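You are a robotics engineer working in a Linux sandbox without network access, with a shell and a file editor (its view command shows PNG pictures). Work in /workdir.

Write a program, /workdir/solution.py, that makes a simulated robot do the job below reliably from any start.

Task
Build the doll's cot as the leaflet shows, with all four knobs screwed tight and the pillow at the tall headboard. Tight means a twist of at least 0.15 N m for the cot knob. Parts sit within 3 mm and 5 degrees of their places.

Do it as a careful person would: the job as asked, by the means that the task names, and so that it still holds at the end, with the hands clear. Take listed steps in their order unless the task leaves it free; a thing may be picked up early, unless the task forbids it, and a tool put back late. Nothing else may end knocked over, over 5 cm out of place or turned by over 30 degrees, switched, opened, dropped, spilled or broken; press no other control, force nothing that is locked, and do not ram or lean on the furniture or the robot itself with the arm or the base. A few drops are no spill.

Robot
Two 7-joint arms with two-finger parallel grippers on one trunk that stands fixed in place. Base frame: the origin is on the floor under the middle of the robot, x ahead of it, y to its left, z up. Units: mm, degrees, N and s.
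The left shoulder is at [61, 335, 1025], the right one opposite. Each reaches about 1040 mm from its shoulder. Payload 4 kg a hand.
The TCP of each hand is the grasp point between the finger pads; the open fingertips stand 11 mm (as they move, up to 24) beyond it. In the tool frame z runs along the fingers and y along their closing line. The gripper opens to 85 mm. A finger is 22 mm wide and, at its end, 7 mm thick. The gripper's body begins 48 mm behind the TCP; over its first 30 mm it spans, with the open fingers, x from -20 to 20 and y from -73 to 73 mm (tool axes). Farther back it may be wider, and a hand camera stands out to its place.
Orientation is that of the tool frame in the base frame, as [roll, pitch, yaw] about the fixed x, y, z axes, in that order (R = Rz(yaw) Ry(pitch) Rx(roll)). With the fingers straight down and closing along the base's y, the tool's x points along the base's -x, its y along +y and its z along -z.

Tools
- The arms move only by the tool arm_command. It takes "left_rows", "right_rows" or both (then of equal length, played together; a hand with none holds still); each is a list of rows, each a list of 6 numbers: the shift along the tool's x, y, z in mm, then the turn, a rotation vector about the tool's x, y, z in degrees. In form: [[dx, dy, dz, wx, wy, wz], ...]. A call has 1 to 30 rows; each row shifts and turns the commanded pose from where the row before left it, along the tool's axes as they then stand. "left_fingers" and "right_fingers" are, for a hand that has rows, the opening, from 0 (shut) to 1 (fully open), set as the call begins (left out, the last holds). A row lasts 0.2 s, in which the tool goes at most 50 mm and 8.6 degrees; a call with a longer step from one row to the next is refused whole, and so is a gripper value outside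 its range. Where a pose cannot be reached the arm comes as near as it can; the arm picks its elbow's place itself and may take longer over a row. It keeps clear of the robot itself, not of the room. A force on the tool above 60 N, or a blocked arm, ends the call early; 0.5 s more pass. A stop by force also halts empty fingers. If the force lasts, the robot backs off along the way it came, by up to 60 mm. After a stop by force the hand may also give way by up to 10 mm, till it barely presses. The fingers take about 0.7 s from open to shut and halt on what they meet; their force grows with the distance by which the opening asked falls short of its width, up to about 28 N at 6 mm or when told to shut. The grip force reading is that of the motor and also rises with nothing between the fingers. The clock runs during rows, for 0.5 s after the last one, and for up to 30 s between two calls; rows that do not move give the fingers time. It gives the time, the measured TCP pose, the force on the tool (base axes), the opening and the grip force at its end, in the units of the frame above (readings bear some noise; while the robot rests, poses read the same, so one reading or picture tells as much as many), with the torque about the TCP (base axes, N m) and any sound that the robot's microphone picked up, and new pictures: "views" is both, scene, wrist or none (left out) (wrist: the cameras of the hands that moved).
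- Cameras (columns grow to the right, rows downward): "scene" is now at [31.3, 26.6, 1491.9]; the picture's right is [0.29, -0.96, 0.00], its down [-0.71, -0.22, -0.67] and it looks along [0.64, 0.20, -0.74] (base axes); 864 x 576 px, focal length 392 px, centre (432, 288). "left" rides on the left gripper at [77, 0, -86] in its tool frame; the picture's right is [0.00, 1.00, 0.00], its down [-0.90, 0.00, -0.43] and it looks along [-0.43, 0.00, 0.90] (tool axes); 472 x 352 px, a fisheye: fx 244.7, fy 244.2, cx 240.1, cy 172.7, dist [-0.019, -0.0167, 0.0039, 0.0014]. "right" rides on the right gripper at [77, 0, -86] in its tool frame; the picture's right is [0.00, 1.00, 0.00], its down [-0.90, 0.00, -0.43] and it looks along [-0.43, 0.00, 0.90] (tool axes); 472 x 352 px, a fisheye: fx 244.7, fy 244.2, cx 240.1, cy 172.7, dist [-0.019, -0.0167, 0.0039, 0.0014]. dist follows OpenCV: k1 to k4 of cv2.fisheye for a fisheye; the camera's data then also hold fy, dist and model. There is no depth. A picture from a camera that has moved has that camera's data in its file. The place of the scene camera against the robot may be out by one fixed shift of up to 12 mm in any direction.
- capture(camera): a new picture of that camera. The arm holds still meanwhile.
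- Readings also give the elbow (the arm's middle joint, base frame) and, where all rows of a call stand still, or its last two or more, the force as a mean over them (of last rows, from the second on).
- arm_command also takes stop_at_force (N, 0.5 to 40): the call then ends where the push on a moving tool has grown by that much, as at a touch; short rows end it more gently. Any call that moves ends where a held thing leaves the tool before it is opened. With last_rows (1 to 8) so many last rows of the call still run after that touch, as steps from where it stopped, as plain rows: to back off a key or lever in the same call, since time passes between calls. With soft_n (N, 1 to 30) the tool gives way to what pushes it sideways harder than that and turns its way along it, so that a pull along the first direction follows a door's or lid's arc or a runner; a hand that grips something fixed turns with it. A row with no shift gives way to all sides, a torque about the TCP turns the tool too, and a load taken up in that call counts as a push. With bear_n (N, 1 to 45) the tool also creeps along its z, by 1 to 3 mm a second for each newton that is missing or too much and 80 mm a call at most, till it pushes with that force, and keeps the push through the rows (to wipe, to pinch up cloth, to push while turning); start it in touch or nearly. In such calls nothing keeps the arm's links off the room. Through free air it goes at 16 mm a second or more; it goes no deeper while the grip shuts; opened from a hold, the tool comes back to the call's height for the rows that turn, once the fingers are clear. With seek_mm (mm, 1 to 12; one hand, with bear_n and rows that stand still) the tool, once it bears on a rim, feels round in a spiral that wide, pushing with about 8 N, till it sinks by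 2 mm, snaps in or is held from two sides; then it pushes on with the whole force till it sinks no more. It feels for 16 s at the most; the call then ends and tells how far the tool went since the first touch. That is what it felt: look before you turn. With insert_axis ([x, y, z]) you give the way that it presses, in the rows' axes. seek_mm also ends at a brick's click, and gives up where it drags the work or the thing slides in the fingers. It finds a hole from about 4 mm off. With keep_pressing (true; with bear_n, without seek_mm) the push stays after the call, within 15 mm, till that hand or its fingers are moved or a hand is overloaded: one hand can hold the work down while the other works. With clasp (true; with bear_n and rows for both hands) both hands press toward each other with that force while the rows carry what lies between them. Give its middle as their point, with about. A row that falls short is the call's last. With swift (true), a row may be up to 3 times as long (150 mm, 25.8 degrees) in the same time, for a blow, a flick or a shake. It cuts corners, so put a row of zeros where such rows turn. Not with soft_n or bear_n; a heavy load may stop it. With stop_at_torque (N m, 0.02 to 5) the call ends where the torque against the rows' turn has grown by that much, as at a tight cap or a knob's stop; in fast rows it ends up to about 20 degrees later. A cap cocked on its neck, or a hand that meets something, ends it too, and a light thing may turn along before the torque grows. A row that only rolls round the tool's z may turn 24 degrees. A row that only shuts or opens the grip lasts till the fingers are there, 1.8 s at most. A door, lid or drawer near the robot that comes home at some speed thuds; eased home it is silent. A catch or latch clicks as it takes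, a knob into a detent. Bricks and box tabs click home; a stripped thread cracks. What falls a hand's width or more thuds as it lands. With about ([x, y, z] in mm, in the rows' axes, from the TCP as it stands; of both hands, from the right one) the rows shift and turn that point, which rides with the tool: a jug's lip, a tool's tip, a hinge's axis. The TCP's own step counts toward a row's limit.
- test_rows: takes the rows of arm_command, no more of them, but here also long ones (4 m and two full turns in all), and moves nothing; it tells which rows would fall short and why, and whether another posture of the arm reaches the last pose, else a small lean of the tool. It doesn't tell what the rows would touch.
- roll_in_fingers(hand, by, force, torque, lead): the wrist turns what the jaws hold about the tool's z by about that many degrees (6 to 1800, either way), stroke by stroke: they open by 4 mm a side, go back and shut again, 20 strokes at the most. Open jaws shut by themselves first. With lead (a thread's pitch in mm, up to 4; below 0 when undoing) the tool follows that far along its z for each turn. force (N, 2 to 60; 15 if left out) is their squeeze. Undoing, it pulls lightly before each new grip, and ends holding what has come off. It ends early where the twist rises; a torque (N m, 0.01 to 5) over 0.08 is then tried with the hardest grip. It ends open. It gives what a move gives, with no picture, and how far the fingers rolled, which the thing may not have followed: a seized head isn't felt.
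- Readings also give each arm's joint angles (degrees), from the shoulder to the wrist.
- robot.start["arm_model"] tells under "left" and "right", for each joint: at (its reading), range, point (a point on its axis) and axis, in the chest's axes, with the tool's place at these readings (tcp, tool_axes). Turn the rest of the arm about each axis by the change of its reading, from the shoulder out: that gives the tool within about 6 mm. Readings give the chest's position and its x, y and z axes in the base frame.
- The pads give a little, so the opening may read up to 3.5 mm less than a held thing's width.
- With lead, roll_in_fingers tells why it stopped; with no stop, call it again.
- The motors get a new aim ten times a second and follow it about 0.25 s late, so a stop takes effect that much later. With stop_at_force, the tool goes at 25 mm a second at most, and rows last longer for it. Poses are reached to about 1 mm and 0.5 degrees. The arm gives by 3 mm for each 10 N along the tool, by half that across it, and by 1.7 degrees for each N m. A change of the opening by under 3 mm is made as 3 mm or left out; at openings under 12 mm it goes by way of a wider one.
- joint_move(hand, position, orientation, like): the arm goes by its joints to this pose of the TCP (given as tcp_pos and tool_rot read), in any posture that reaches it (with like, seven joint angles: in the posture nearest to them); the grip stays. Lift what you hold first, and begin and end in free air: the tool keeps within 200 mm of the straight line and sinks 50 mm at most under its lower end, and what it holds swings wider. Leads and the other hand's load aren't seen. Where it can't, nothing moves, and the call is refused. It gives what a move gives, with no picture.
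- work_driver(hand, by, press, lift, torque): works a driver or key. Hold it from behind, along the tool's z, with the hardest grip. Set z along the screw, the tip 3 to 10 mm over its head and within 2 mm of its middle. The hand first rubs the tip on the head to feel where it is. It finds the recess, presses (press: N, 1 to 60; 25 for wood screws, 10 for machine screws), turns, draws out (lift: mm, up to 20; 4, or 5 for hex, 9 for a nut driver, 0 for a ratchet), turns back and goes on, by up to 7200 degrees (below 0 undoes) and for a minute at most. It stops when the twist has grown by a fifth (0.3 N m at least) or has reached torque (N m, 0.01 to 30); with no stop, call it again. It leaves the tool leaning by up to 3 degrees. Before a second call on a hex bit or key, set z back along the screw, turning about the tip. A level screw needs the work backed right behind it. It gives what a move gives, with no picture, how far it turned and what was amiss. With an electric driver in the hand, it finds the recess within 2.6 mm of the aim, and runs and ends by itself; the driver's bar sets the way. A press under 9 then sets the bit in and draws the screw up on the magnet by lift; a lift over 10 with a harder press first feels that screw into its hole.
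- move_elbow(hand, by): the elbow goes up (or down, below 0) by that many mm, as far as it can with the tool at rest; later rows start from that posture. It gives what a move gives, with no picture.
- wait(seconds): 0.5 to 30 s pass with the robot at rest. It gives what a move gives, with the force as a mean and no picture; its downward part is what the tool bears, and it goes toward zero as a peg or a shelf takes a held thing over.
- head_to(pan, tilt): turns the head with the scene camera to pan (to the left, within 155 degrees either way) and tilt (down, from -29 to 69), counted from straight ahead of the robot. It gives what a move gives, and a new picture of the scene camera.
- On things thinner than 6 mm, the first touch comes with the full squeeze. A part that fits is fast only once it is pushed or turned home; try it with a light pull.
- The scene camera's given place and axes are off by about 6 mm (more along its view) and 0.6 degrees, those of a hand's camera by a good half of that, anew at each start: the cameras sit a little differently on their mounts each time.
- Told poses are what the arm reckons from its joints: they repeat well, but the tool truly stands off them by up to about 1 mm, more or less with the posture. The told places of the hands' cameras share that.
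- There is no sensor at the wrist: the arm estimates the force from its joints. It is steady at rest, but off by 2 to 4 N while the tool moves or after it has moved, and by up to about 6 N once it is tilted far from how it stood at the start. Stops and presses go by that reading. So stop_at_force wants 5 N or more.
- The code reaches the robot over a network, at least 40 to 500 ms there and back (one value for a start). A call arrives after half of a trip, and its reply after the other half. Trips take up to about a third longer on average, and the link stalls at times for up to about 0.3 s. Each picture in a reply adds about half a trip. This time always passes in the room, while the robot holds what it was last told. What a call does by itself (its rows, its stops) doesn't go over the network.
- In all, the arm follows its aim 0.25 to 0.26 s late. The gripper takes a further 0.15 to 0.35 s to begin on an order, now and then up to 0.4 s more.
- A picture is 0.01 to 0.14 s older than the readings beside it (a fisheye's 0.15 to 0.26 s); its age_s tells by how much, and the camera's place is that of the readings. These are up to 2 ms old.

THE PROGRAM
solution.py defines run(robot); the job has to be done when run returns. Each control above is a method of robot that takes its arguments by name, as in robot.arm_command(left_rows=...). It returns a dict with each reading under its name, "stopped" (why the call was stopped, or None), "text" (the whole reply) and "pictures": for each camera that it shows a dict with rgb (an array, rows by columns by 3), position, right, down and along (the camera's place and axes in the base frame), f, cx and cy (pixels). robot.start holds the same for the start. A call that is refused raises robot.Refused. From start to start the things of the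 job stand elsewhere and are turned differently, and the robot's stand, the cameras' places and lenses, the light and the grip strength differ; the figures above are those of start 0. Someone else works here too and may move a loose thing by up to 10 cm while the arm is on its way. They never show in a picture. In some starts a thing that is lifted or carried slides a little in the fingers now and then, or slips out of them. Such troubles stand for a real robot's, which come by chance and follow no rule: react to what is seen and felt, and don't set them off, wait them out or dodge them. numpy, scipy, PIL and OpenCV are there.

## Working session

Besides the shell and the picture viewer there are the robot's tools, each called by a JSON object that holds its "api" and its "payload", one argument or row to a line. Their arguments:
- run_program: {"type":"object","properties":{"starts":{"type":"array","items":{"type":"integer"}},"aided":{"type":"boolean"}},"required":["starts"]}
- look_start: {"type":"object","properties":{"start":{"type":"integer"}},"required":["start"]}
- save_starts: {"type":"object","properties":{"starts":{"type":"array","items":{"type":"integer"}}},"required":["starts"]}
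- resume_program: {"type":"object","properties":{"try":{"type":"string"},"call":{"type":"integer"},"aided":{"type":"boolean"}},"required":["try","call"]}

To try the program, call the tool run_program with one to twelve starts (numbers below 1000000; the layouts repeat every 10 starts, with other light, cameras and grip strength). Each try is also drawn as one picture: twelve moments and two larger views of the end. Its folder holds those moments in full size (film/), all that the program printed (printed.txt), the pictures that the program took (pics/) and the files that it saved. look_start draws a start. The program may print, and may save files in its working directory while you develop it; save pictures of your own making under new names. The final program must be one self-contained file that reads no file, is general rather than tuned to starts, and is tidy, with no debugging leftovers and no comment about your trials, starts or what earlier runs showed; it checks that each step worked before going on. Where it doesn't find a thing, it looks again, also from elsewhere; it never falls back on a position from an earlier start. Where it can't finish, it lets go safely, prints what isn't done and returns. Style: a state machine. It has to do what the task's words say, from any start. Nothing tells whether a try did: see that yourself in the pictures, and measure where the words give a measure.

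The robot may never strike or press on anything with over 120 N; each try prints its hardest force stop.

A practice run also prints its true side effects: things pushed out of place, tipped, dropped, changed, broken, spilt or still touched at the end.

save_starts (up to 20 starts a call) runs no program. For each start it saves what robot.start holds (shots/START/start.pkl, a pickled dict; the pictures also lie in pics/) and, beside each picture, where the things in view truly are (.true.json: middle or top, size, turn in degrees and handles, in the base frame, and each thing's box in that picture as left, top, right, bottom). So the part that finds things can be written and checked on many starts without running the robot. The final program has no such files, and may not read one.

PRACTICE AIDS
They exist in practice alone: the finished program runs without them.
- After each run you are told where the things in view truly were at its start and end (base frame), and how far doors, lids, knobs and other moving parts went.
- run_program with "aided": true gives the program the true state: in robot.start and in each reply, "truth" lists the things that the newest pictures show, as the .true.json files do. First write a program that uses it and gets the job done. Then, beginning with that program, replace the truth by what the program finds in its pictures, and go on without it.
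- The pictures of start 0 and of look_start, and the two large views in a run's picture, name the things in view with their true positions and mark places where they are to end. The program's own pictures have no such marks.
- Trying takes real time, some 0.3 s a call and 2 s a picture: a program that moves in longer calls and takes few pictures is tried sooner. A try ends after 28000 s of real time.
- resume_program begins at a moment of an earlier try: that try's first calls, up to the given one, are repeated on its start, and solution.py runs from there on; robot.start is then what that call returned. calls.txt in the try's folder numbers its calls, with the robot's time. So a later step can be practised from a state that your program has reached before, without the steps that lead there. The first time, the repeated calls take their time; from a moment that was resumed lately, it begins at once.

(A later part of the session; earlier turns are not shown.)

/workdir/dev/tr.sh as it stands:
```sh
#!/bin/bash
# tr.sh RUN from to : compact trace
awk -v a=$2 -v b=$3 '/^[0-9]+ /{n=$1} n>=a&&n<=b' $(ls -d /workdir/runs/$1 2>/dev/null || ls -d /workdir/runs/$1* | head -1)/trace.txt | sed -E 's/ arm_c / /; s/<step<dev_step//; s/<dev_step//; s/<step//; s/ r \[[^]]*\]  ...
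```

{"api": "run_program", "payload": {
  "starts": [40,41,42,43,44,45,46,47,48,49,55,58],
  "aided": true
}}

```text
start 40: the program ran to its end; ended at 368 s after 199 calls; force stops 0; side effects: none; picture: runs/036_start40/film.png
truly, at the start (base frame, mm): cot base middle [803.0, 255.0, 764.0], turned -98.0 degrees; cot headboard middle [749.0, 549.0, 748.0], turned -168.0 degrees; cot footboard middle [829.0, -23.0, 748.0], turned -147.0 degrees; cot spindle middle [580.0, 565.0, 798.0], turned -90.0 degrees; cot spindle middle [580.0, 525.0, 798.0], turned -90.0 degrees; cot spindle middle [580.0, 485.0, 798.0], turned -90.0 degrees; cot spindle middle [580.0, 445.0, 798.0], turned -90.0 degrees; cot spindle middle [620.0, 565.0, 798.0], turned -90.0 degrees; cot spindle middle [620.0, 525.0, 798.0], turned -90.0 degrees; cot spindle middle [620.0, 485.0, 798.0], turned -90.0 degrees; cot spindle middle [620.0, 445.0, 798.0], turned -90.0 degrees; cot rail middle [555.0, 241.0, 747.0], turned -78.0 degrees; cot rail middle [632.0, 232.0, 747.0], turned 95.0 degrees; cot pillow middle [641.0, -93.0, 751.0], turned -64.0 degrees; cot knob middle [538.0, 73.0, 754.0], turned 165.0 degrees; cot knob middle [556.0, -6.0, 754.0], turned -109.0 degrees
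truly, at the end (base frame, mm): cot base middle [622.0, 265.0, 764.0], turned -89.0 degrees; cot headboard middle [749.0, 549.0, 748.0], turned -168.0 degrees; cot footboard middle [620.0, 388.0, 820.0], turned 91.0 degrees; cot spindle middle [580.0, 565.0, 798.0], turned -90.0 degrees; cot spindle middle [580.0, 524.0, 798.0], turned -90.0 degrees; cot spindle middle [580.0, 485.0, 798.0], turned -90.0 degrees; cot spindle middle [580.0, 445.0, 798.0], turned -90.0 degrees; cot spindle middle [578.0, 539.0, 762.0], turned 115.0 degrees; cot spindle middle [620.0, 525.0, 798.0], turned -90.0 degrees; cot spindle middle [620.0, 485.0, 798.0], turned -90.0 degrees; cot spindle middle [620.0, 445.0, 798.0], turned -90.0 degrees; cot rail middle [539.0, 741.0, 747.0], turned 90.0 degrees; cot rail middle [584.0, 741.0, 747.0], turned -90.0 degrees; cot pillow middle [641.0, -93.0, 751.0], turned -64.0 degrees; cot knob middle [538.0, 73.0, 754.0], turned 165.0 degrees; cot knob middle [556.0, -6.0, 754.0], turned -109.0 degrees
[124 252.5] TROUBLE fetch_board the fingers met something over the headboard
[140 277.4] TROUBLE fetch_board the fingers met something over the headboard
[156 303.1] TROUBLE fetch_board the fingers met something over the headboard
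[176 332.0] TROUBLE fetch_board the fingers met something over the headboard
[192 357.5] TROUBLE fetch_board the fingers met something over the headboard
END ['boards (1)', 'spindles (8)', 'rails (2)', 'knobs (4)', 'pillow (1)']

start 41: the program ran to its end; ended at 2217 s after 1033 calls; force stops 0; side effects: none; picture: runs/036_start41/film.png
truly, at the start (base frame, mm): cot base middle [735.0, 249.0, 764.0], turned -91.0 degrees; cot headboard middle [775.0, 521.0, 748.0], turned -176.0 degrees; cot footboard middle [764.0, -11.0, 748.0], turned 153.0 degrees; cot spindle middle [580.0, 565.0, 798.0], turned -90.0 degrees; cot spindle middle [580.0, 525.0, 798.0], turned -90.0 degrees; cot spindle middle [580.0, 485.0, 798.0], turned -90.0 degrees; cot spindle middle [580.0, 445.0, 798.0], turned -90.0 degrees; cot spindle middle [620.0, 565.0, 798.0], turned -90.0 degrees; cot spindle middle [620.0, 525.0, 798.0], turned -90.0 degrees; cot spindle middle [620.0, 485.0, 798.0], turned -90.0 degrees; cot spindle middle [620.0, 445.0, 798.0], turned -90.0 degrees; cot rail middle [575.0, 248.0, 747.0], turned -91.0 degrees; cot rail middle [616.0, 248.0, 747.0], turned -93.0 degrees; cot pillow middle [601.0, -153.0, 751.0], turned 114.0 degrees; cot knob middle [598.0, -7.0, 754.0], turned -113.0 degrees; cot knob middle [535.0, 69.0, 754.0], turned -106.0 degrees
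truly, at the end (base frame, mm): cot base middle [623.0, 264.0, 764.0], turned -88.0 degrees; cot headboard middle [627.0, 142.0, 828.0], turned -88.0 degrees; cot footboard middle [619.0, 386.0, 820.0], turned 92.0 degrees; cot spindle middle [555.0, 334.0, 814.0], turned -88.0 degrees; cot spindle middle [558.0, 238.0, 814.0], turned -89.0 degrees; cot spindle middle [687.0, 338.0, 814.0], turned -88.0 degrees; cot spindle middle [690.0, 242.0, 814.0], turned -89.0 degrees; cot spindle middle [556.0, 286.0, 814.0], turned -89.0 degrees; cot spindle middle [559.0, 190.0, 814.0], turned -89.0 degrees; cot spindle middle [688.0, 290.0, 814.0], turned -89.0 degrees; cot spindle middle [691.0, 194.0, 814.0], turned -89.0 degrees; cot rail middle [689.0, 266.0, 864.0], turned 92.0 degrees; cot rail middle [557.0, 262.0, 864.0], turned 92.0 degrees; cot pillow middle [625.0, 180.0, 799.0], turned 91.0 degrees; cot knob middle [685.0, 388.0, 886.0], turned -136.0 degrees; cot knob middle [553.0, 384.0, 886.0], turned 159.0 degrees
END []

start 42: the program ran to its end; ended at 2112 s after 989 calls; force stops 0; side effects: none; picture: runs/036_start42/film.png
truly, at the start (base frame, mm): cot base middle [734.0, 256.0, 764.0], turned -94.0 degrees; cot headboard middle [771.0, 552.0, 748.0], turned -174.0 degrees; cot footboard middle [893.0, -17.0, 748.0], turned -147.0 degrees; cot spindle middle [580.0, 565.0, 798.0], turned -90.0 degrees; cot spindle middle [580.0, 525.0, 798.0], turned -90.0 degrees; cot spindle middle [580.0, 485.0, 798.0], turned -90.0 degrees; cot spindle middle [580.0, 445.0, 798.0], turned -90.0 degrees; cot spindle middle [620.0, 565.0, 798.0], turned -90.0 degrees; cot spindle middle [620.0, 525.0, 798.0], turned -90.0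 degrees; cot spindle middle [620.0, 485.0, 798.0], turned -90.0 degrees; cot spindle middle [620.0, 445.0, 798.0], turned -90.0 degrees; cot rail middle [564.0, 210.0, 747.0], turned -98.0 degrees; cot rail middle [620.0, 250.0, 747.0], turned -90.0 degrees; cot pillow middle [650.0, -159.0, 751.0], turned 13.0 degrees; cot knob middle [635.0, -49.0, 754.0], turned -161.0 degrees; cot knob middle [580.0, 0.0, 754.0], turned -7.0 degrees
truly, at the end (base frame, mm): cot base middle [619.0, 265.0, 764.0], turned -89.0 degrees; cot headboard middle [620.0, 143.0, 828.0], turned -89.0 degrees; cot footboard middle [617.0, 387.0, 820.0], turned 91.0 degrees; cot spindle middle [552.0, 336.0, 814.0], turned -89.0 degrees; cot spindle middle [553.0, 240.0, 814.0], turned -89.0 degrees; cot spindle middle [684.0, 338.0, 814.0], turned -89.0 degrees; cot spindle middle [685.0, 242.0, 814.0], turned -89.0 degrees; cot spindle middle [553.0, 288.0, 814.0], turned -90.0 degrees; cot spindle middle [554.0, 192.0, 814.0], turned -90.0 degrees; cot spindle middle [685.0, 290.0, 814.0], turned -89.0 degrees; cot spindle middle [686.0, 194.0, 814.0], turned -89.0 degrees; cot rail middle [553.0, 264.0, 864.0], turned 91.0 degrees; cot rail middle [684.0, 266.0, 864.0], turned 91.0 degrees; cot pillow middle [618.0, 182.0, 799.0], turned -89.0 degrees; cot knob middle [554.0, 142.0, 886.0], turned -174.0 degrees; cot knob middle [551.0, 386.0, 886.0], turned -21.0 degrees
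END []

start 43: the program ran to its end; ended at 2118 s after 953 calls; force stops 0; side effects: none; picture: runs/036_start43/film.png
truly, at the start (base frame, mm): cot base middle [780.0, 239.0, 764.0], turned 2.0 degrees; cot headboard middle [816.0, 544.0, 748.0], turned -172.0 degrees; cot footboard middle [803.0, 3.0, 748.0], turned -152.0 degrees; cot spindle middle [580.0, 565.0, 798.0], turned -90.0 degrees; cot spindle middle [580.0, 525.0, 798.0], turned -90.0 degrees; cot spindle middle [580.0, 485.0, 798.0], turned -90.0 degrees; cot spindle middle [580.0, 445.0, 798.0], turned -90.0 degrees; cot spindle middle [620.0, 565.0, 798.0], turned -90.0 degrees; cot spindle middle [620.0, 525.0, 798.0], turned -90.0 degrees; cot spindle middle [620.0, 485.0, 798.0], turned -90.0 degrees; cot spindle middle [620.0, 445.0, 798.0], turned -90.0 degrees; cot rail middle [545.0, 230.0, 747.0], turned -82.0 degrees; cot rail middle [609.0, 260.0, 747.0], turned -87.0 degrees; cot pillow middle [588.0, -109.0, 751.0], turned -98.0 degrees; cot knob middle [686.0, 117.0, 754.0], turned 94.0 degrees; cot knob middle [569.0, 38.0, 754.0], turned 47.0 degrees
truly, at the end (base frame, mm): cot base middle [621.0, 267.0, 764.0], turned -88.0 degrees; cot headboard middle [625.0, 145.0, 828.0], turned -88.0 degrees; cot footboard middle [616.0, 388.0, 820.0], turned 92.0 degrees; cot spindle middle [552.0, 337.0, 814.0], turned -88.0 degrees; cot spindle middle [556.0, 241.0, 814.0], turned -88.0 degrees; cot spindle middle [684.0, 341.0, 814.0], turned -88.0 degrees; cot spindle middle [688.0, 245.0, 814.0], turned -88.0 degrees; cot spindle middle [554.0, 289.0, 814.0], turned -87.0 degrees; cot spindle middle [558.0, 192.0, 814.0], turned -89.0 degrees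; cot spindle middle [686.0, 293.0, 814.0], turned -88.0 degrees; cot spindle middle [690.0, 197.0, 814.0], turned -88.0 degrees; cot rail middle [555.0, 264.0, 864.0], turned 92.0 degrees; cot rail middle [686.0, 269.0, 864.0], turned 92.0 degrees; cot pillow middle [623.0, 183.0, 799.0], turned -88.0 degrees; cot knob middle [682.0, 391.0, 886.0], turned 41.0 degrees; cot knob middle [550.0, 386.0, 886.0], turned 99.0 degrees
END []

start 44: the program ran to its end; ended at 2356 s after 980 calls; force stops 0; side effects: none; picture: runs/036_start44/film.png
truly, at the start (base frame, mm): cot base middle [762.0, 248.0, 764.0], turned 72.0 degrees; cot headboard middle [780.0, 531.0, 748.0], turned 176.0 degrees; cot footboard middle [830.0, -10.0, 748.0], turned -178.0 degrees; cot spindle middle [580.0, 565.0, 798.0], turned -90.0 degrees; cot spindle middle [580.0, 525.0, 798.0], turned -90.0 degrees; cot spindle middle [580.0, 485.0, 798.0], turned -90.0 degrees; cot spindle middle [580.0, 445.0, 798.0], turned -90.0 degrees; cot spindle middle [620.0, 565.0, 798.0], turned -90.0 degrees; cot spindle middle [620.0, 525.0, 798.0], turned -90.0 degrees; cot spindle middle [620.0, 485.0, 798.0], turned -90.0 degrees; cot spindle middle [620.0, 445.0, 798.0], turned -90.0 degrees; cot rail middle [554.0, 271.0, 747.0], turned -78.0 degrees; cot rail middle [620.0, 250.0, 747.0], turned -90.0 degrees; cot pillow middle [574.0, -70.0, 751.0], turned 100.0 degrees; cot knob middle [565.0, 71.0, 754.0], turned -98.0 degrees; cot knob middle [614.0, 37.0, 754.0], turned -172.0 degrees
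truly, at the end (base frame, mm): cot base middle [623.0, 266.0, 764.0], turned 91.0 degrees; cot headboard middle [625.0, 144.0, 828.0], turned -89.0 degrees; cot footboard middle [621.0, 388.0, 820.0], turned 91.0 degrees; cot spindle middle [556.0, 337.0, 814.0], turned -88.0 degrees; cot spindle middle [558.0, 241.0, 814.0], turned -69.0 degrees; cot spindle middle [687.0, 339.0, 814.0], turned -89.0 degrees; cot spindle middle [689.0, 244.0, 814.0], turned -89.0 degrees; cot spindle middle [557.0, 289.0, 814.0], turned -89.0 degrees; cot spindle middle [559.0, 193.0, 814.0], turned -89.0 degrees; cot spindle middle [688.0, 291.0, 814.0], turned -89.0 degrees; cot spindle middle [690.0, 196.0, 814.0], turned -88.0 degrees; cot rail middle [557.0, 265.0, 864.0], turned 91.0 degrees; cot rail middle [689.0, 267.0, 864.0], turned 91.0 degrees; cot pillow middle [625.0, 182.0, 799.0], turned 92.0 degrees; cot knob middle [559.0, 143.0, 886.0], turned 132.0 degrees; cot knob middle [687.0, 389.0, 886.0], turned -165.0 degrees
END []

start 45: the program ran to its end; ended at 688 s after 349 calls; force stops 0; side effects: none; picture: runs/036_start45/film.png
truly, at the start (base frame, mm): cot base middle [776.0, 226.0, 764.0], turned -87.0 degrees; cot headboard middle [776.0, 521.0, 748.0], turned 159.0 degrees; cot footboard middle [737.0, -38.0, 748.0], turned -161.0 degrees; cot spindle middle [580.0, 565.0, 798.0], turned -90.0 degrees; cot spindle middle [580.0, 525.0, 798.0], turned -90.0 degrees; cot spindle middle [580.0, 485.0, 798.0], turned -90.0 degrees; cot spindle middle [580.0, 445.0, 798.0], turned -90.0 degrees; cot spindle middle [620.0, 565.0, 798.0], turned -90.0 degrees; cot spindle middle [620.0, 525.0, 798.0], turned -90.0 degrees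; cot spindle middle [620.0, 485.0, 798.0], turned -90.0 degrees; cot spindle middle [620.0, 445.0, 798.0], turned -90.0 degrees; cot rail middle [531.0, 296.0, 747.0], turned -91.0 degrees; cot rail middle [651.0, 307.0, 747.0], turned -92.0 degrees; cot pillow middle [585.0, -81.0, 751.0], turned 114.0 degrees; cot knob middle [566.0, 80.0, 754.0], turned -162.0 degrees; cot knob middle [543.0, 4.0, 754.0], turned 177.0 degrees
truly, at the end (base frame, mm): cot base middle [613.0, 265.0, 764.0], turned -91.0 degrees; cot headboard middle [616.0, 151.0, 835.0], turned -96.0 degrees; cot footboard middle [615.0, 387.0, 820.0], turned 89.0 degrees; cot spindle middle [580.0, 565.0, 798.0], turned -90.0 degrees; cot spindle middle [580.0, 525.0, 798.0], turned -90.0 degrees; cot spindle middle [580.0, 485.0, 798.0], turned -90.0 degrees; cot spindle middle [580.0, 445.0, 798.0], turned -90.0 degrees; cot spindle middle [620.0, 565.0, 798.0], turned -90.0 degrees; cot spindle middle [620.0, 525.0, 798.0], turned -90.0 degrees; cot spindle middle [620.0, 485.0, 798.0], turned -90.0 degrees; cot spindle middle [620.0, 445.0, 798.0], turned -90.0 degrees; cot rail middle [585.0, 743.0, 747.0], turned 90.0 degrees; cot rail middle [538.0, 741.0, 747.0], turned 90.0 degrees; cot pillow middle [585.0, -81.0, 751.0], turned 114.0 degrees; cot knob middle [566.0, 80.0, 754.0], turned -162.0 degrees; cot knob middle [543.0, 4.0, 754.0], turned 177.0 degrees
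[275 536.0] TROUBLE press_board the headboard is not home
[292 571.2] TROUBLE press_board the headboard is not home
[309 606.4] TROUBLE press_board the headboard is not home
[326 642.3] TROUBLE press_board the headboard is not home
[343 677.5] TROUBLE press_board the headboard is not home
END ['spindles (8)', 'rails (2)', 'knobs (4)', 'pillow (1)']

start 46: the program ran to its end; ended at 2057 s after 860 calls; force stops 0; side effects: none; picture: runs/036_start46/film.png
truly, at the start (base frame, mm): cot base middle [779.0, 288.0, 764.0], turned 2.0 degrees; cot headboard middle [736.0, 548.0, 748.0], turned 168.0 degrees; cot footboard middle [809.0, -13.0, 748.0], turned -162.0 degrees; cot spindle middle [580.0, 565.0, 798.0], turned -90.0 degrees; cot spindle middle [580.0, 525.0, 798.0], turned -90.0 degrees; cot spindle middle [580.0, 485.0, 798.0], turned -90.0 degrees; cot spindle middle [580.0, 445.0, 798.0], turned -90.0 degrees; cot spindle middle [620.0, 565.0, 798.0], turned -90.0 degrees; cot spindle middle [620.0, 525.0, 798.0], turned -90.0 degrees; cot spindle middle [620.0, 485.0, 798.0], turned -90.0 degrees; cot spindle middle [620.0, 445.0, 798.0], turned -90.0 degrees; cot rail middle [533.0, 266.0, 747.0], turned -91.0 degrees; cot rail middle [599.0, 286.0, 747.0], turned -82.0 degrees; cot pillow middle [644.0, -87.0, 751.0], turned -179.0 degrees; cot knob middle [616.0, 0.0, 754.0], turned -24.0 degrees; cot knob middle [542.0, 33.0, 754.0], turned -62.0 degrees
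truly, at the end (base frame, mm): cot base middle [617.0, 261.0, 764.0], turned -93.0 degrees; cot headboard middle [611.0, 139.0, 828.0], turned -93.0 degrees; cot footboard middle [631.0, 364.0, 828.0], turned 106.0 degrees; cot spindle middle [545.0, 330.0, 815.0], turned -92.0 degrees; cot spindle middle [550.0, 240.0, 814.0], turned -93.0 degrees; cot spindle middle [692.0, 322.0, 815.0], turned -111.0 degrees; cot spindle middle [681.0, 234.0, 814.0], turned -94.0 degrees; cot spindle middle [552.0, 288.0, 814.0], turned -93.0 degrees; cot spindle middle [548.0, 192.0, 814.0], turned -93.0 degrees; cot spindle middle [683.0, 282.0, 814.0], turned -99.0 degrees; cot spindle middle [679.0, 187.0, 814.0], turned -93.0 degrees; cot rail middle [590.0, -60.0, 762.0], turned 87.0 degrees; cot rail middle [583.0, 742.0, 747.0], turned 90.0 degrees; cot pillow middle [644.0, -87.0, 751.0], turned -179.0 degrees; cot knob middle [616.0, 0.0, 754.0], turned -24.0 degrees; cot knob middle [542.0, 33.0, 754.0], turned -62.0 degrees
[458 940.5] TROUBLE set_rail the cot does not stay where it was seen
[481 1004.4] TROUBLE set_rail the cot does not stay where it was seen
[601 1343.2] TROUBLE set_rail the rail does not go into its place
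[726 1684.6] TROUBLE set_rail the rail does not go into its place
[850 2026.7] TROUBLE set_rail the rail does not go into its place
END ['rails (2)', 'knobs (4)', 'pillow (1)']

start 47: the program ran to its end; ended at 384 s after 222 calls; force stops 0; side effects: none; picture: runs/036_start47/film.png
truly, at the start (base frame, mm): cot base middle [807.0, 230.0, 764.0], turned 98.0 degrees; cot headboard middle [752.0, 539.0, 748.0], turned -165.0 degrees; cot footboard middle [823.0, -25.0, 748.0], turned -154.0 degrees; cot spindle middle [580.0, 565.0, 798.0], turned -90.0 degrees; cot spindle middle [580.0, 525.0, 798.0], turned -90.0 degrees; cot spindle middle [580.0, 485.0, 798.0], turned -90.0 degrees; cot spindle middle [580.0, 445.0, 798.0], turned -90.0 degrees; cot spindle middle [620.0, 565.0, 798.0], turned -90.0 degrees; cot spindle middle [620.0, 525.0, 798.0], turned -90.0 degrees; cot spindle middle [620.0, 485.0, 798.0], turned -90.0 degrees; cot spindle middle [620.0, 445.0, 798.0], turned -90.0 degrees; cot rail middle [535.0, 215.0, 747.0], turned -89.0 degrees; cot rail middle [577.0, 261.0, 747.0], turned -93.0 degrees; cot pillow middle [652.0, -94.0, 751.0], turned 44.0 degrees; cot knob middle [643.0, 18.0, 754.0], turned -72.0 degrees; cot knob middle [572.0, -35.0, 754.0], turned -175.0 degrees
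truly, at the end (base frame, mm): cot base middle [623.0, 261.0, 764.0], turned 89.0 degrees; cot headboard middle [752.0, 539.0, 748.0], turned -165.0 degrees; cot footboard middle [625.0, 383.0, 820.0], turned 89.0 degrees; cot spindle middle [580.0, 565.0, 798.0], turned -90.0 degrees; cot spindle middle [580.0, 525.0, 798.0], turned -90.0 degrees; cot spindle middle [580.0, 485.0, 798.0], turned -90.0 degrees; cot spindle middle [580.0, 445.0, 798.0], turned -90.0 degrees; cot spindle middle [620.0, 565.0, 798.0], turned -90.0 degrees; cot spindle middle [620.0, 525.0, 798.0], turned -90.0 degrees; cot spindle middle [620.0, 485.0, 798.0], turned -90.0 degrees; cot spindle middle [620.0, 445.0, 798.0], turned -90.0 degrees; cot rail middle [538.0, 743.0, 747.0], turned 90.0 degrees; cot rail middle [584.0, 742.0, 747.0], turned 90.0 degrees; cot pillow middle [652.0, -94.0, 751.0], turned 44.0 degrees; cot knob middle [643.0, 18.0, 754.0], turned -72.0 degrees; cot knob middle [572.0, -35.0, 754.0], turned -175.0 degrees
[143 271.3] TROUBLE fetch_board the fingers met something over the headboard
[163 298.5] TROUBLE fetch_board the fingers met something over the headboard
[179 321.5] TROUBLE fetch_board the fingers met something over the headboard
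[199 348.9] TROUBLE fetch_board the fingers met something over the headboard
[215 373.9] TROUBLE fetch_board the fingers met something over the headboard
END ['boards (1)', 'spindles (8)', 'rails (2)', 'knobs (4)', 'pillow (1)']

start 48: the program ran to its end; ended at 867 s after 426 calls; force stops 0; side effects: none; picture: runs/036_start48/film.png
truly, at the start (base frame, mm): cot base middle [789.0, 234.0, 764.0], turned 0.0 degrees; cot headboard middle [765.0, 527.0, 748.0], turned -150.0 degrees; cot footboard middle [818.0, 42.0, 748.0], turned -159.0 degrees; cot spindle middle [580.0, 565.0, 798.0], turned -90.0 degrees; cot spindle middle [580.0, 525.0, 798.0], turned -90.0 degrees; cot spindle middle [580.0, 485.0, 798.0], turned -90.0 degrees; cot spindle middle [580.0, 445.0, 798.0], turned -90.0 degrees; cot spindle middle [620.0, 565.0, 798.0], turned -90.0 degrees; cot spindle middle [620.0, 525.0, 798.0], turned -90.0 degrees; cot spindle middle [620.0, 485.0, 798.0], turned -90.0 degrees; cot spindle middle [620.0, 445.0, 798.0], turned -90.0 degrees; cot rail middle [563.0, 265.0, 747.0], turned 95.0 degrees; cot rail middle [609.0, 224.0, 747.0], turned -91.0 degrees; cot pillow middle [600.0, -58.0, 751.0], turned -93.0 degrees; cot knob middle [589.0, 0.0, 754.0], turned -66.0 degrees; cot knob middle [650.0, 121.0, 754.0], turned 167.0 degrees
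truly, at the end (base frame, mm): cot base middle [611.0, 268.0, 764.0], turned -84.0 degrees; cot headboard middle [625.0, 147.0, 828.0], turned -84.0 degrees; cot footboard middle [598.0, 389.0, 820.0], turned 96.0 degrees; cot spindle middle [580.0, 565.0, 798.0], turned -91.0 degrees; cot spindle middle [532.0, 493.0, 746.0], turned 150.0 degrees; cot spindle middle [669.0, 347.0, 814.0], turned -84.0 degrees; cot spindle middle [680.0, 251.0, 814.0], turned -84.0 degrees; cot spindle middle [573.0, 541.0, 762.0], turned -88.0 degrees; cot spindle middle [620.0, 537.0, 799.0], turned -95.0 degrees; cot spindle middle [674.0, 299.0, 814.0], turned -84.0 degrees; cot spindle middle [685.0, 204.0, 814.0], turned -84.0 degrees; cot rail middle [583.0, 741.0, 747.0], turned -90.0 degrees; cot rail middle [538.0, 741.0, 747.0], turned 90.0 degrees; cot pillow middle [600.0, -58.0, 751.0], turned -93.0 degrees; cot knob middle [589.0, 0.0, 754.0], turned -66.0 degrees; cot knob middle [542.0, 19.0, 754.0], turned 166.0 degrees
[152 342.6] TROUBLE fetch_board the fingers met something over the headboard
[171 379.0] TROUBLE fetch_board the fingers met something over the headboard
[182 400.0] TROUBLE fetch_board the left hand did not get there
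[185 405.4] TROUBLE recover the left hand did not get there
[345 703.2] TROUBLE fetch_spindle no spindle is between the fingers
[361 737.3] TROUBLE fetch_spindle no spindle is between the fingers
[378 773.0] TROUBLE fetch_spindle no spindle is between the fingers
[400 813.9] TROUBLE fetch_spindle no spindle is between the fingers
[419 852.2] TROUBLE fetch_spindle no spindle is between the fingers
END ['spindles (4)', 'rails (2)', 'knobs (4)', 'pillow (1)']

start 49: the program ran to its end; ended at 352 s after 189 calls; force stops 0; side effects: none; picture: runs/036_start49/film.png
truly, at the start (base frame, mm): cot base middle [739.0, 268.0, 764.0], turned -89.0 degrees; cot headboard middle [811.0, 508.0, 748.0], turned -171.0 degrees; cot footboard middle [826.0, -28.0, 748.0], turned -177.0 degrees; cot spindle middle [580.0, 565.0, 798.0], turned -90.0 degrees; cot spindle middle [580.0, 525.0, 798.0], turned -90.0 degrees; cot spindle middle [580.0, 485.0, 798.0], turned -90.0 degrees; cot spindle middle [580.0, 445.0, 798.0], turned -90.0 degrees; cot spindle middle [620.0, 565.0, 798.0], turned -90.0 degrees; cot spindle middle [620.0, 525.0, 798.0], turned -90.0 degrees; cot spindle middle [620.0, 485.0, 798.0], turned -90.0 degrees; cot spindle middle [620.0, 445.0, 798.0], turned -90.0 degrees; cot rail middle [550.0, 259.0, 747.0], turned -81.0 degrees; cot rail middle [632.0, 143.0, 747.0], turned -90.0 degrees; cot pillow middle [564.0, -94.0, 751.0], turned 42.0 degrees; cot knob middle [550.0, 63.0, 754.0], turned -166.0 degrees; cot knob middle [689.0, -53.0, 754.0], turned -93.0 degrees
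truly, at the end (base frame, mm): cot base middle [620.0, 264.0, 764.0], turned -89.0 degrees; cot headboard middle [623.0, 143.0, 828.0], turned -89.0 degrees; cot footboard middle [618.0, 387.0, 820.0], turned 91.0 degrees; cot spindle middle [580.0, 565.0, 798.0], turned -90.0 degrees; cot spindle middle [580.0, 525.0, 798.0], turned -90.0 degrees; cot spindle middle [580.0, 485.0, 798.0], turned -90.0 degrees; cot spindle middle [580.0, 445.0, 798.0], turned -90.0 degrees; cot spindle middle [620.0, 565.0, 798.0], turned -90.0 degrees; cot spindle middle [620.0, 525.0, 798.0], turned -90.0 degrees; cot spindle middle [620.0, 485.0, 798.0], turned -90.0 degrees; cot spindle middle [744.0, 217.0, 746.0], turned -122.0 degrees; cot rail middle [585.0, 741.0, 747.0], turned 90.0 degrees; cot rail middle [537.0, 741.0, 747.0], turned -90.0 degrees; cot pillow middle [564.0, -94.0, 751.0], turned 42.0 degrees; cot knob middle [550.0, 63.0, 754.0], turned -166.0 degrees; cot knob middle [689.0, -53.0, 754.0], turned -93.0 degrees
[181 338.6] TROUBLE set_spindle the left hand was stopped: stopped in row 9 (left hand): the held thing left the tool; the commanded pose is now the measured one
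[182 340.0] LOST spindle [672.64 245.75 922.4 ]
END ['spindles (8)', 'rails (2)', 'knobs (4)', 'pillow (1)']

start 55: the program ran to its end; ended at 2085 s after 995 calls; force stops 0; side effects: none; picture: runs/036_start55/film.png
truly, at the start (base frame, mm): cot base middle [776.0, 226.0, 764.0], turned -87.0 degrees; cot headboard middle [776.0, 521.0, 748.0], turned 159.0 degrees; cot footboard middle [737.0, -38.0, 748.0], turned -161.0 degrees; cot spindle middle [580.0, 565.0, 798.0], turned -90.0 degrees; cot spindle middle [580.0, 525.0, 798.0], turned -90.0 degrees; cot spindle middle [580.0, 485.0, 798.0], turned -90.0 degrees; cot spindle middle [580.0, 445.0, 798.0], turned -90.0 degrees; cot spindle middle [620.0, 565.0, 798.0], turned -90.0 degrees; cot spindle middle [620.0, 525.0, 798.0], turned -90.0 degrees; cot spindle middle [620.0, 485.0, 798.0], turned -90.0 degrees; cot spindle middle [620.0, 445.0, 798.0], turned -90.0 degrees; cot rail middle [531.0, 296.0, 747.0], turned -91.0 degrees; cot rail middle [651.0, 307.0, 747.0], turned -92.0 degrees; cot pillow middle [585.0, -81.0, 751.0], turned 114.0 degrees; cot knob middle [566.0, 80.0, 754.0], turned -162.0 degrees; cot knob middle [543.0, 4.0, 754.0], turned 177.0 degrees
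truly, at the end (base frame, mm): cot base middle [625.0, 267.0, 764.0], turned -89.0 degrees; cot headboard middle [626.0, 144.0, 828.0], turned -89.0 degrees; cot footboard middle [623.0, 388.0, 820.0], turned 91.0 degrees; cot spindle middle [558.0, 338.0, 814.0], turned -89.0 degrees; cot spindle middle [559.0, 242.0, 814.0], turned -89.0 degrees; cot spindle middle [689.0, 339.0, 814.0], turned -90.0 degrees; cot spindle middle [691.0, 243.0, 814.0], turned -90.0 degrees; cot spindle middle [559.0, 290.0, 814.0], turned -90.0 degrees; cot spindle middle [560.0, 194.0, 814.0], turned -89.0 degrees; cot spindle middle [690.0, 291.0, 814.0], turned -90.0 degrees; cot spindle middle [691.0, 195.0, 814.0], turned -90.0 degrees; cot rail middle [690.0, 267.0, 864.0], turned 91.0 degrees; cot rail middle [559.0, 266.0, 864.0], turned 91.0 degrees; cot pillow middle [624.0, 183.0, 799.0], turned 91.0 degrees; cot knob middle [692.0, 145.0, 886.0], turned 99.0 degrees; cot knob middle [557.0, 387.0, 886.0], turned 157.0 degrees
END []

start 58: the program ran to its end; ended at 2023 s after 976 calls; force stops 0; side effects: none; picture: runs/036_start58/film.png
truly, at the start (base frame, mm): cot base middle [789.0, 234.0, 764.0], turned 0.0 degrees; cot headboard middle [765.0, 528.0, 748.0], turned -150.0 degrees; cot footboard middle [818.0, 42.0, 748.0], turned -159.0 degrees; cot spindle middle [580.0, 565.0, 798.0], turned -90.0 degrees; cot spindle middle [580.0, 525.0, 798.0], turned -90.0 degrees; cot spindle middle [580.0, 485.0, 798.0], turned -90.0 degrees; cot spindle middle [580.0, 445.0, 798.0], turned -90.0 degrees; cot spindle middle [620.0, 565.0, 798.0], turned -90.0 degrees; cot spindle middle [620.0, 525.0, 798.0], turned -90.0 degrees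; cot spindle middle [620.0, 485.0, 798.0], turned -90.0 degrees; cot spindle middle [620.0, 445.0, 798.0], turned -90.0 degrees; cot rail middle [563.0, 265.0, 747.0], turned 95.0 degrees; cot rail middle [609.0, 225.0, 747.0], turned -91.0 degrees; cot pillow middle [600.0, -58.0, 751.0], turned -93.0 degrees; cot knob middle [589.0, 0.0, 754.0], turned -66.0 degrees; cot knob middle [650.0, 121.0, 754.0], turned 167.0 degrees
truly, at the end (base frame, mm): cot base middle [618.0, 264.0, 764.0], turned -88.0 degrees; cot headboard middle [622.0, 142.0, 828.0], turned -88.0 degrees; cot footboard middle [614.0, 386.0, 820.0], turned 92.0 degrees; cot spindle middle [550.0, 334.0, 814.0], turned -88.0 degrees; cot spindle middle [553.0, 238.0, 814.0], turned -88.0 degrees; cot spindle middle [682.0, 338.0, 814.0], turned -88.0 degrees; cot spindle middle [685.0, 242.0, 814.0], turned -88.0 degrees; cot spindle middle [551.0, 286.0, 814.0], turned -89.0 degrees; cot spindle middle [555.0, 190.0, 814.0], turned -88.0 degrees; cot spindle middle [684.0, 290.0, 814.0], turned -88.0 degrees; cot spindle middle [687.0, 194.0, 814.0], turned -88.0 degrees; cot rail middle [552.0, 262.0, 864.0], turned -88.0 degrees; cot rail middle [684.0, 266.0, 864.0], turned 92.0 degrees; cot pillow middle [620.0, 180.0, 799.0], turned -89.0 degrees; cot knob middle [556.0, 140.0, 886.0], turned -21.0 degrees; cot knob middle [680.0, 388.0, 886.0], turned -162.0 degrees
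END []
```

```bash
cd /workdir; for s in 40 47 48; do echo == $s; grep "feel<take<fetch_board" runs/036_start$s/trace.txt | grep " l " | sed -E 's/arm_c.*9\} //' | cut -c1-170; done; for s in 30 37 34 ; do grep "feel<take<fetch_board" runs/035_start$s/trace.txt | grep " l " | sed -E 's/arm_c.*9\} //' | cut -c1-170; done;  grep "feel<take<fetch_board" runs/036_start58/trace.txt | grep " l " | sed -E 's/arm_c.*9\} //' | cut -c1-170; dev/tr.sh 036_start40 116 124 200 | grep -v truth
```

```text
== 40
123 251.4 l p [692.4, 470.0, 791.3] r [180.0, -25.1, 11.5] F [-2.6, 2.2, 1.5] M [-0.28, -0.42, 0.09] op 33.9 0.1 j [-11, 48, 2, 92, -8, 16, 9] stopped in row 4 (left hand
139 276.4 l p [666.3, 600.0, 787.1] r [179.9, -24.9, 11.7] F [-2.7, 0.6, -0.6] M [0.09, -0.58, -0.03] op 33.9 0.0 j [-31, 50, -6, 87, -6, 20, 22] stopped in row 5 (left h
155 302.0 l p [693.3, 469.1, 791.1] r [179.9, -24.6, 11.7] F [-2.5, 1.3, -1.6] M [-0.03, -0.54, 0.12] op 33.9 0.0 j [-14, 48, -1, 91, 1, 17, 0] stopped in row 6 (left han
175 331.0 l p [667.8, 599.2, 794.4] r [-179.9, -23.7, 11.6] F [-1.8, 2.5, 0.5] M [-0.23, -0.23, 0.13] op 33.9 0.1 j [-30, 50, -5, 85, -6, 23, 21] stopped in row 5 (left h
191 356.6 l p [691.7, 469.0, 791.3] r [-180.0, -25.0, 11.5] F [-3.1, 1.2, 0.1] M [-0.06, -0.56, -0.01] op 33.9 0.0 j [-14, 48, -1, 92, 2, 16, 0] stopped in row 4 (left ha
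== 47
142 270.5 l p [700.2, 456.2, 793.3] r [179.8, -24.7, 15.0] F [2.1, 4.2, -0.9] M [-0.31, 0.3, -0.15] op 33.8 0.0 j [-7, 48, 5, 90, -7, 18, 1] stopped in row 4 (left hand):
162 297.7 l p [664.5, 583.8, 793.0] r [-179.9, -24.1, 15.1] F [1.7, 1.1, -2.1] M [-0.02, 0.2, 0.02] op 33.8 0.1 j [-26, 49, -3, 88, -5, 20, 14] stopped in row 4 (left han
178 320.6 l p [699.5, 455.3, 793.5] r [179.8, -24.7, 15.3] F [2.2, 2.4, 1.5] M [-0.27, 0.73, -0.06] op 33.8 0.1 j [-9, 48, 2, 90, 3, 18, -7] stopped in row 4 (left hand):
198 347.9 l p [666.1, 583.6, 793.8] r [-179.7, -24.1, 15.0] F [2.4, 0.7, -1.2] M [-0.05, 0.68, 0.11] op 33.8 0.0 j [-26, 49, -3, 88, -4, 20, 13] stopped in row 4 (left ha
214 372.9 l p [700.4, 456.4, 793.3] r [179.8, -24.7, 15.5] F [2.6, 3.3, -0.5] M [-0.23, 0.44, -0.04] op 33.8 0.0 j [-9, 48, 2, 90, 3, 18, -8] stopped in row 4 (left hand)
== 48
151 341.5 l p [748.1, 439.7, 775.9] r [179.8, -5.0, 29.9] F [-0.4, -1.5, -1.0] M [0.35, -0.1, -0.26] op 33.8 0.2 j [-6, 65, 7, 48, -5, 63, -19] stopped in row 8 (left han
170 377.8 l p [676.0, 494.3, 783.5] r [179.5, -24.9, 29.0] F [-1.5, -2.6, 1.8] M [0.62, 0.04, -0.03] op 33.8 0.0 j [-7, 48, 7, 93, 6, 16, -23] stopped in row 6 (left hand
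202 435.8 l p [742.5, 380.7, 768.5] r [-180.0, -25.1, 29.5] F [-1.8, -2.7, -0.1] M [0.49, -0.13, -0.14] op 33.8 0.1 j [8, 55, 12, 80, 9, 25, -40]  
123 254.0 l p [678.2, 601.5, 765.7] r [-180.0, -5.1, 11.4] F [-1.1, -0.5, 2.1] M [0.01, -0.14, 0.18] op 34.0 0.1 j [-21, 62, 8, 57, -9, 57, 18]  
144 291.4 l p [713.6, 459.5, 765.8] r [179.9, -5.0, 15.5] F [0.3, -0.7, 0.2] M [-0.08, 0.01, 0.11] op 34.0 0.2 j [-7, 61, 10, 60, -10, 56, 1]  
136 275.9 l p [722.1, 603.9, 767.9] r [179.9, -14.9, -3.9] F [-1.4, -1.4, 2.6] M [0.19, -0.08, 0.38] op 33.9 0.1 j [-25, 62, 2, 57, -12, 48, 36]  
171 309.3 l p [747.7, 441.4, 766.1] r [179.9, -5.1, 29.5] F [-1.1, -1.0, 0.6] M [0.08, -0.08, 0.08] op 34.0 0.0 j [-6, 65, 6, 48, -5, 62, -19]  
116 241.4 l slide<feel<press_board {'stop_at_force': 22} p [619.7, 388.1, 880.7] F [-2.4, 1.3, 1.8] op 0.0 17.7 j [8, 44, 27, 76, -20, 64, -70] stopped in row 8 (left hand): the force on the tool chan
  ## press 22 [ 0.17  0.52 -0.06] [-2.4, 1.3, 1.8]
117 242.5 l move<press_board  p [619.8, 386.6, 920.3] F [-1.7, 1.7, -0.3] op 0.0 22.0 j [8, 42, 28, 72, -19, 71, -71]  
  ## == fetch_board
118 243.3 l move<travel<take<fetch_board  p [619.2, 386.6, 935.8] F [-0.2, 1.6, -2.2] op 0.0 21.8 j [9, 41, 28, 71, -18, 73, -72]  
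119 247.0 l move<travel<take<fetch_board {'fingers': 0.4} p [675.9, 467.6, 817.4] F [-2.3, 1.7, -0.7] op 33.9 0.1 j [-11, 43, 3, 94, -8, 18, 8]  
120 247.8 l view<take<fetch_board {'views': 'wrist'} p [675.9, 467.4, 817.5] F [-2.2, 1.5, -0.7] op 33.9 0.1 j [-11, 43, 3, 94, -8, 18, 8]  
     fit headboard s=0.87 at [693.75 537.24 748.26] yaw -78.35 d [ 0.71 -1.33  0.    0.    0.   -0.29]
121 248.8 l move<take<fetch_board  p [686.5, 468.1, 793.0] F [-2.7, 2.1, -0.9] op 33.9 0.1 j [-11, 47, 3, 93, -8, 15, 8]  
122 249.9 l move<settle<take<fetch_board  p [686.0, 468.5, 792.8] F [-2.7, 1.7, -0.6] op 33.9 0.2 j [-11, 47, 2, 93, -8, 15, 9]  
123 251.4 l slide<feel<take<fetch_board {'stop_at_force': 9} p [692.4, 470.0, 791.3] F [-2.6, 2.2, 1.5] op 33.9 0.1 j [-11, 48, 2, 92, -8, 16, 9] stopped in row 4 (left hand): the force on the tool ch
124 252.5 l move<take<fetch_board  p [674.7, 465.7, 817.4] F [-2.8, 2.5, -0.6] op 33.9 0.0 j [-11, 43, 3, 95, -8, 17, 8]  
  ## TROUBLE fetch_board the fingers met something over the headboard
  ## == recover
```

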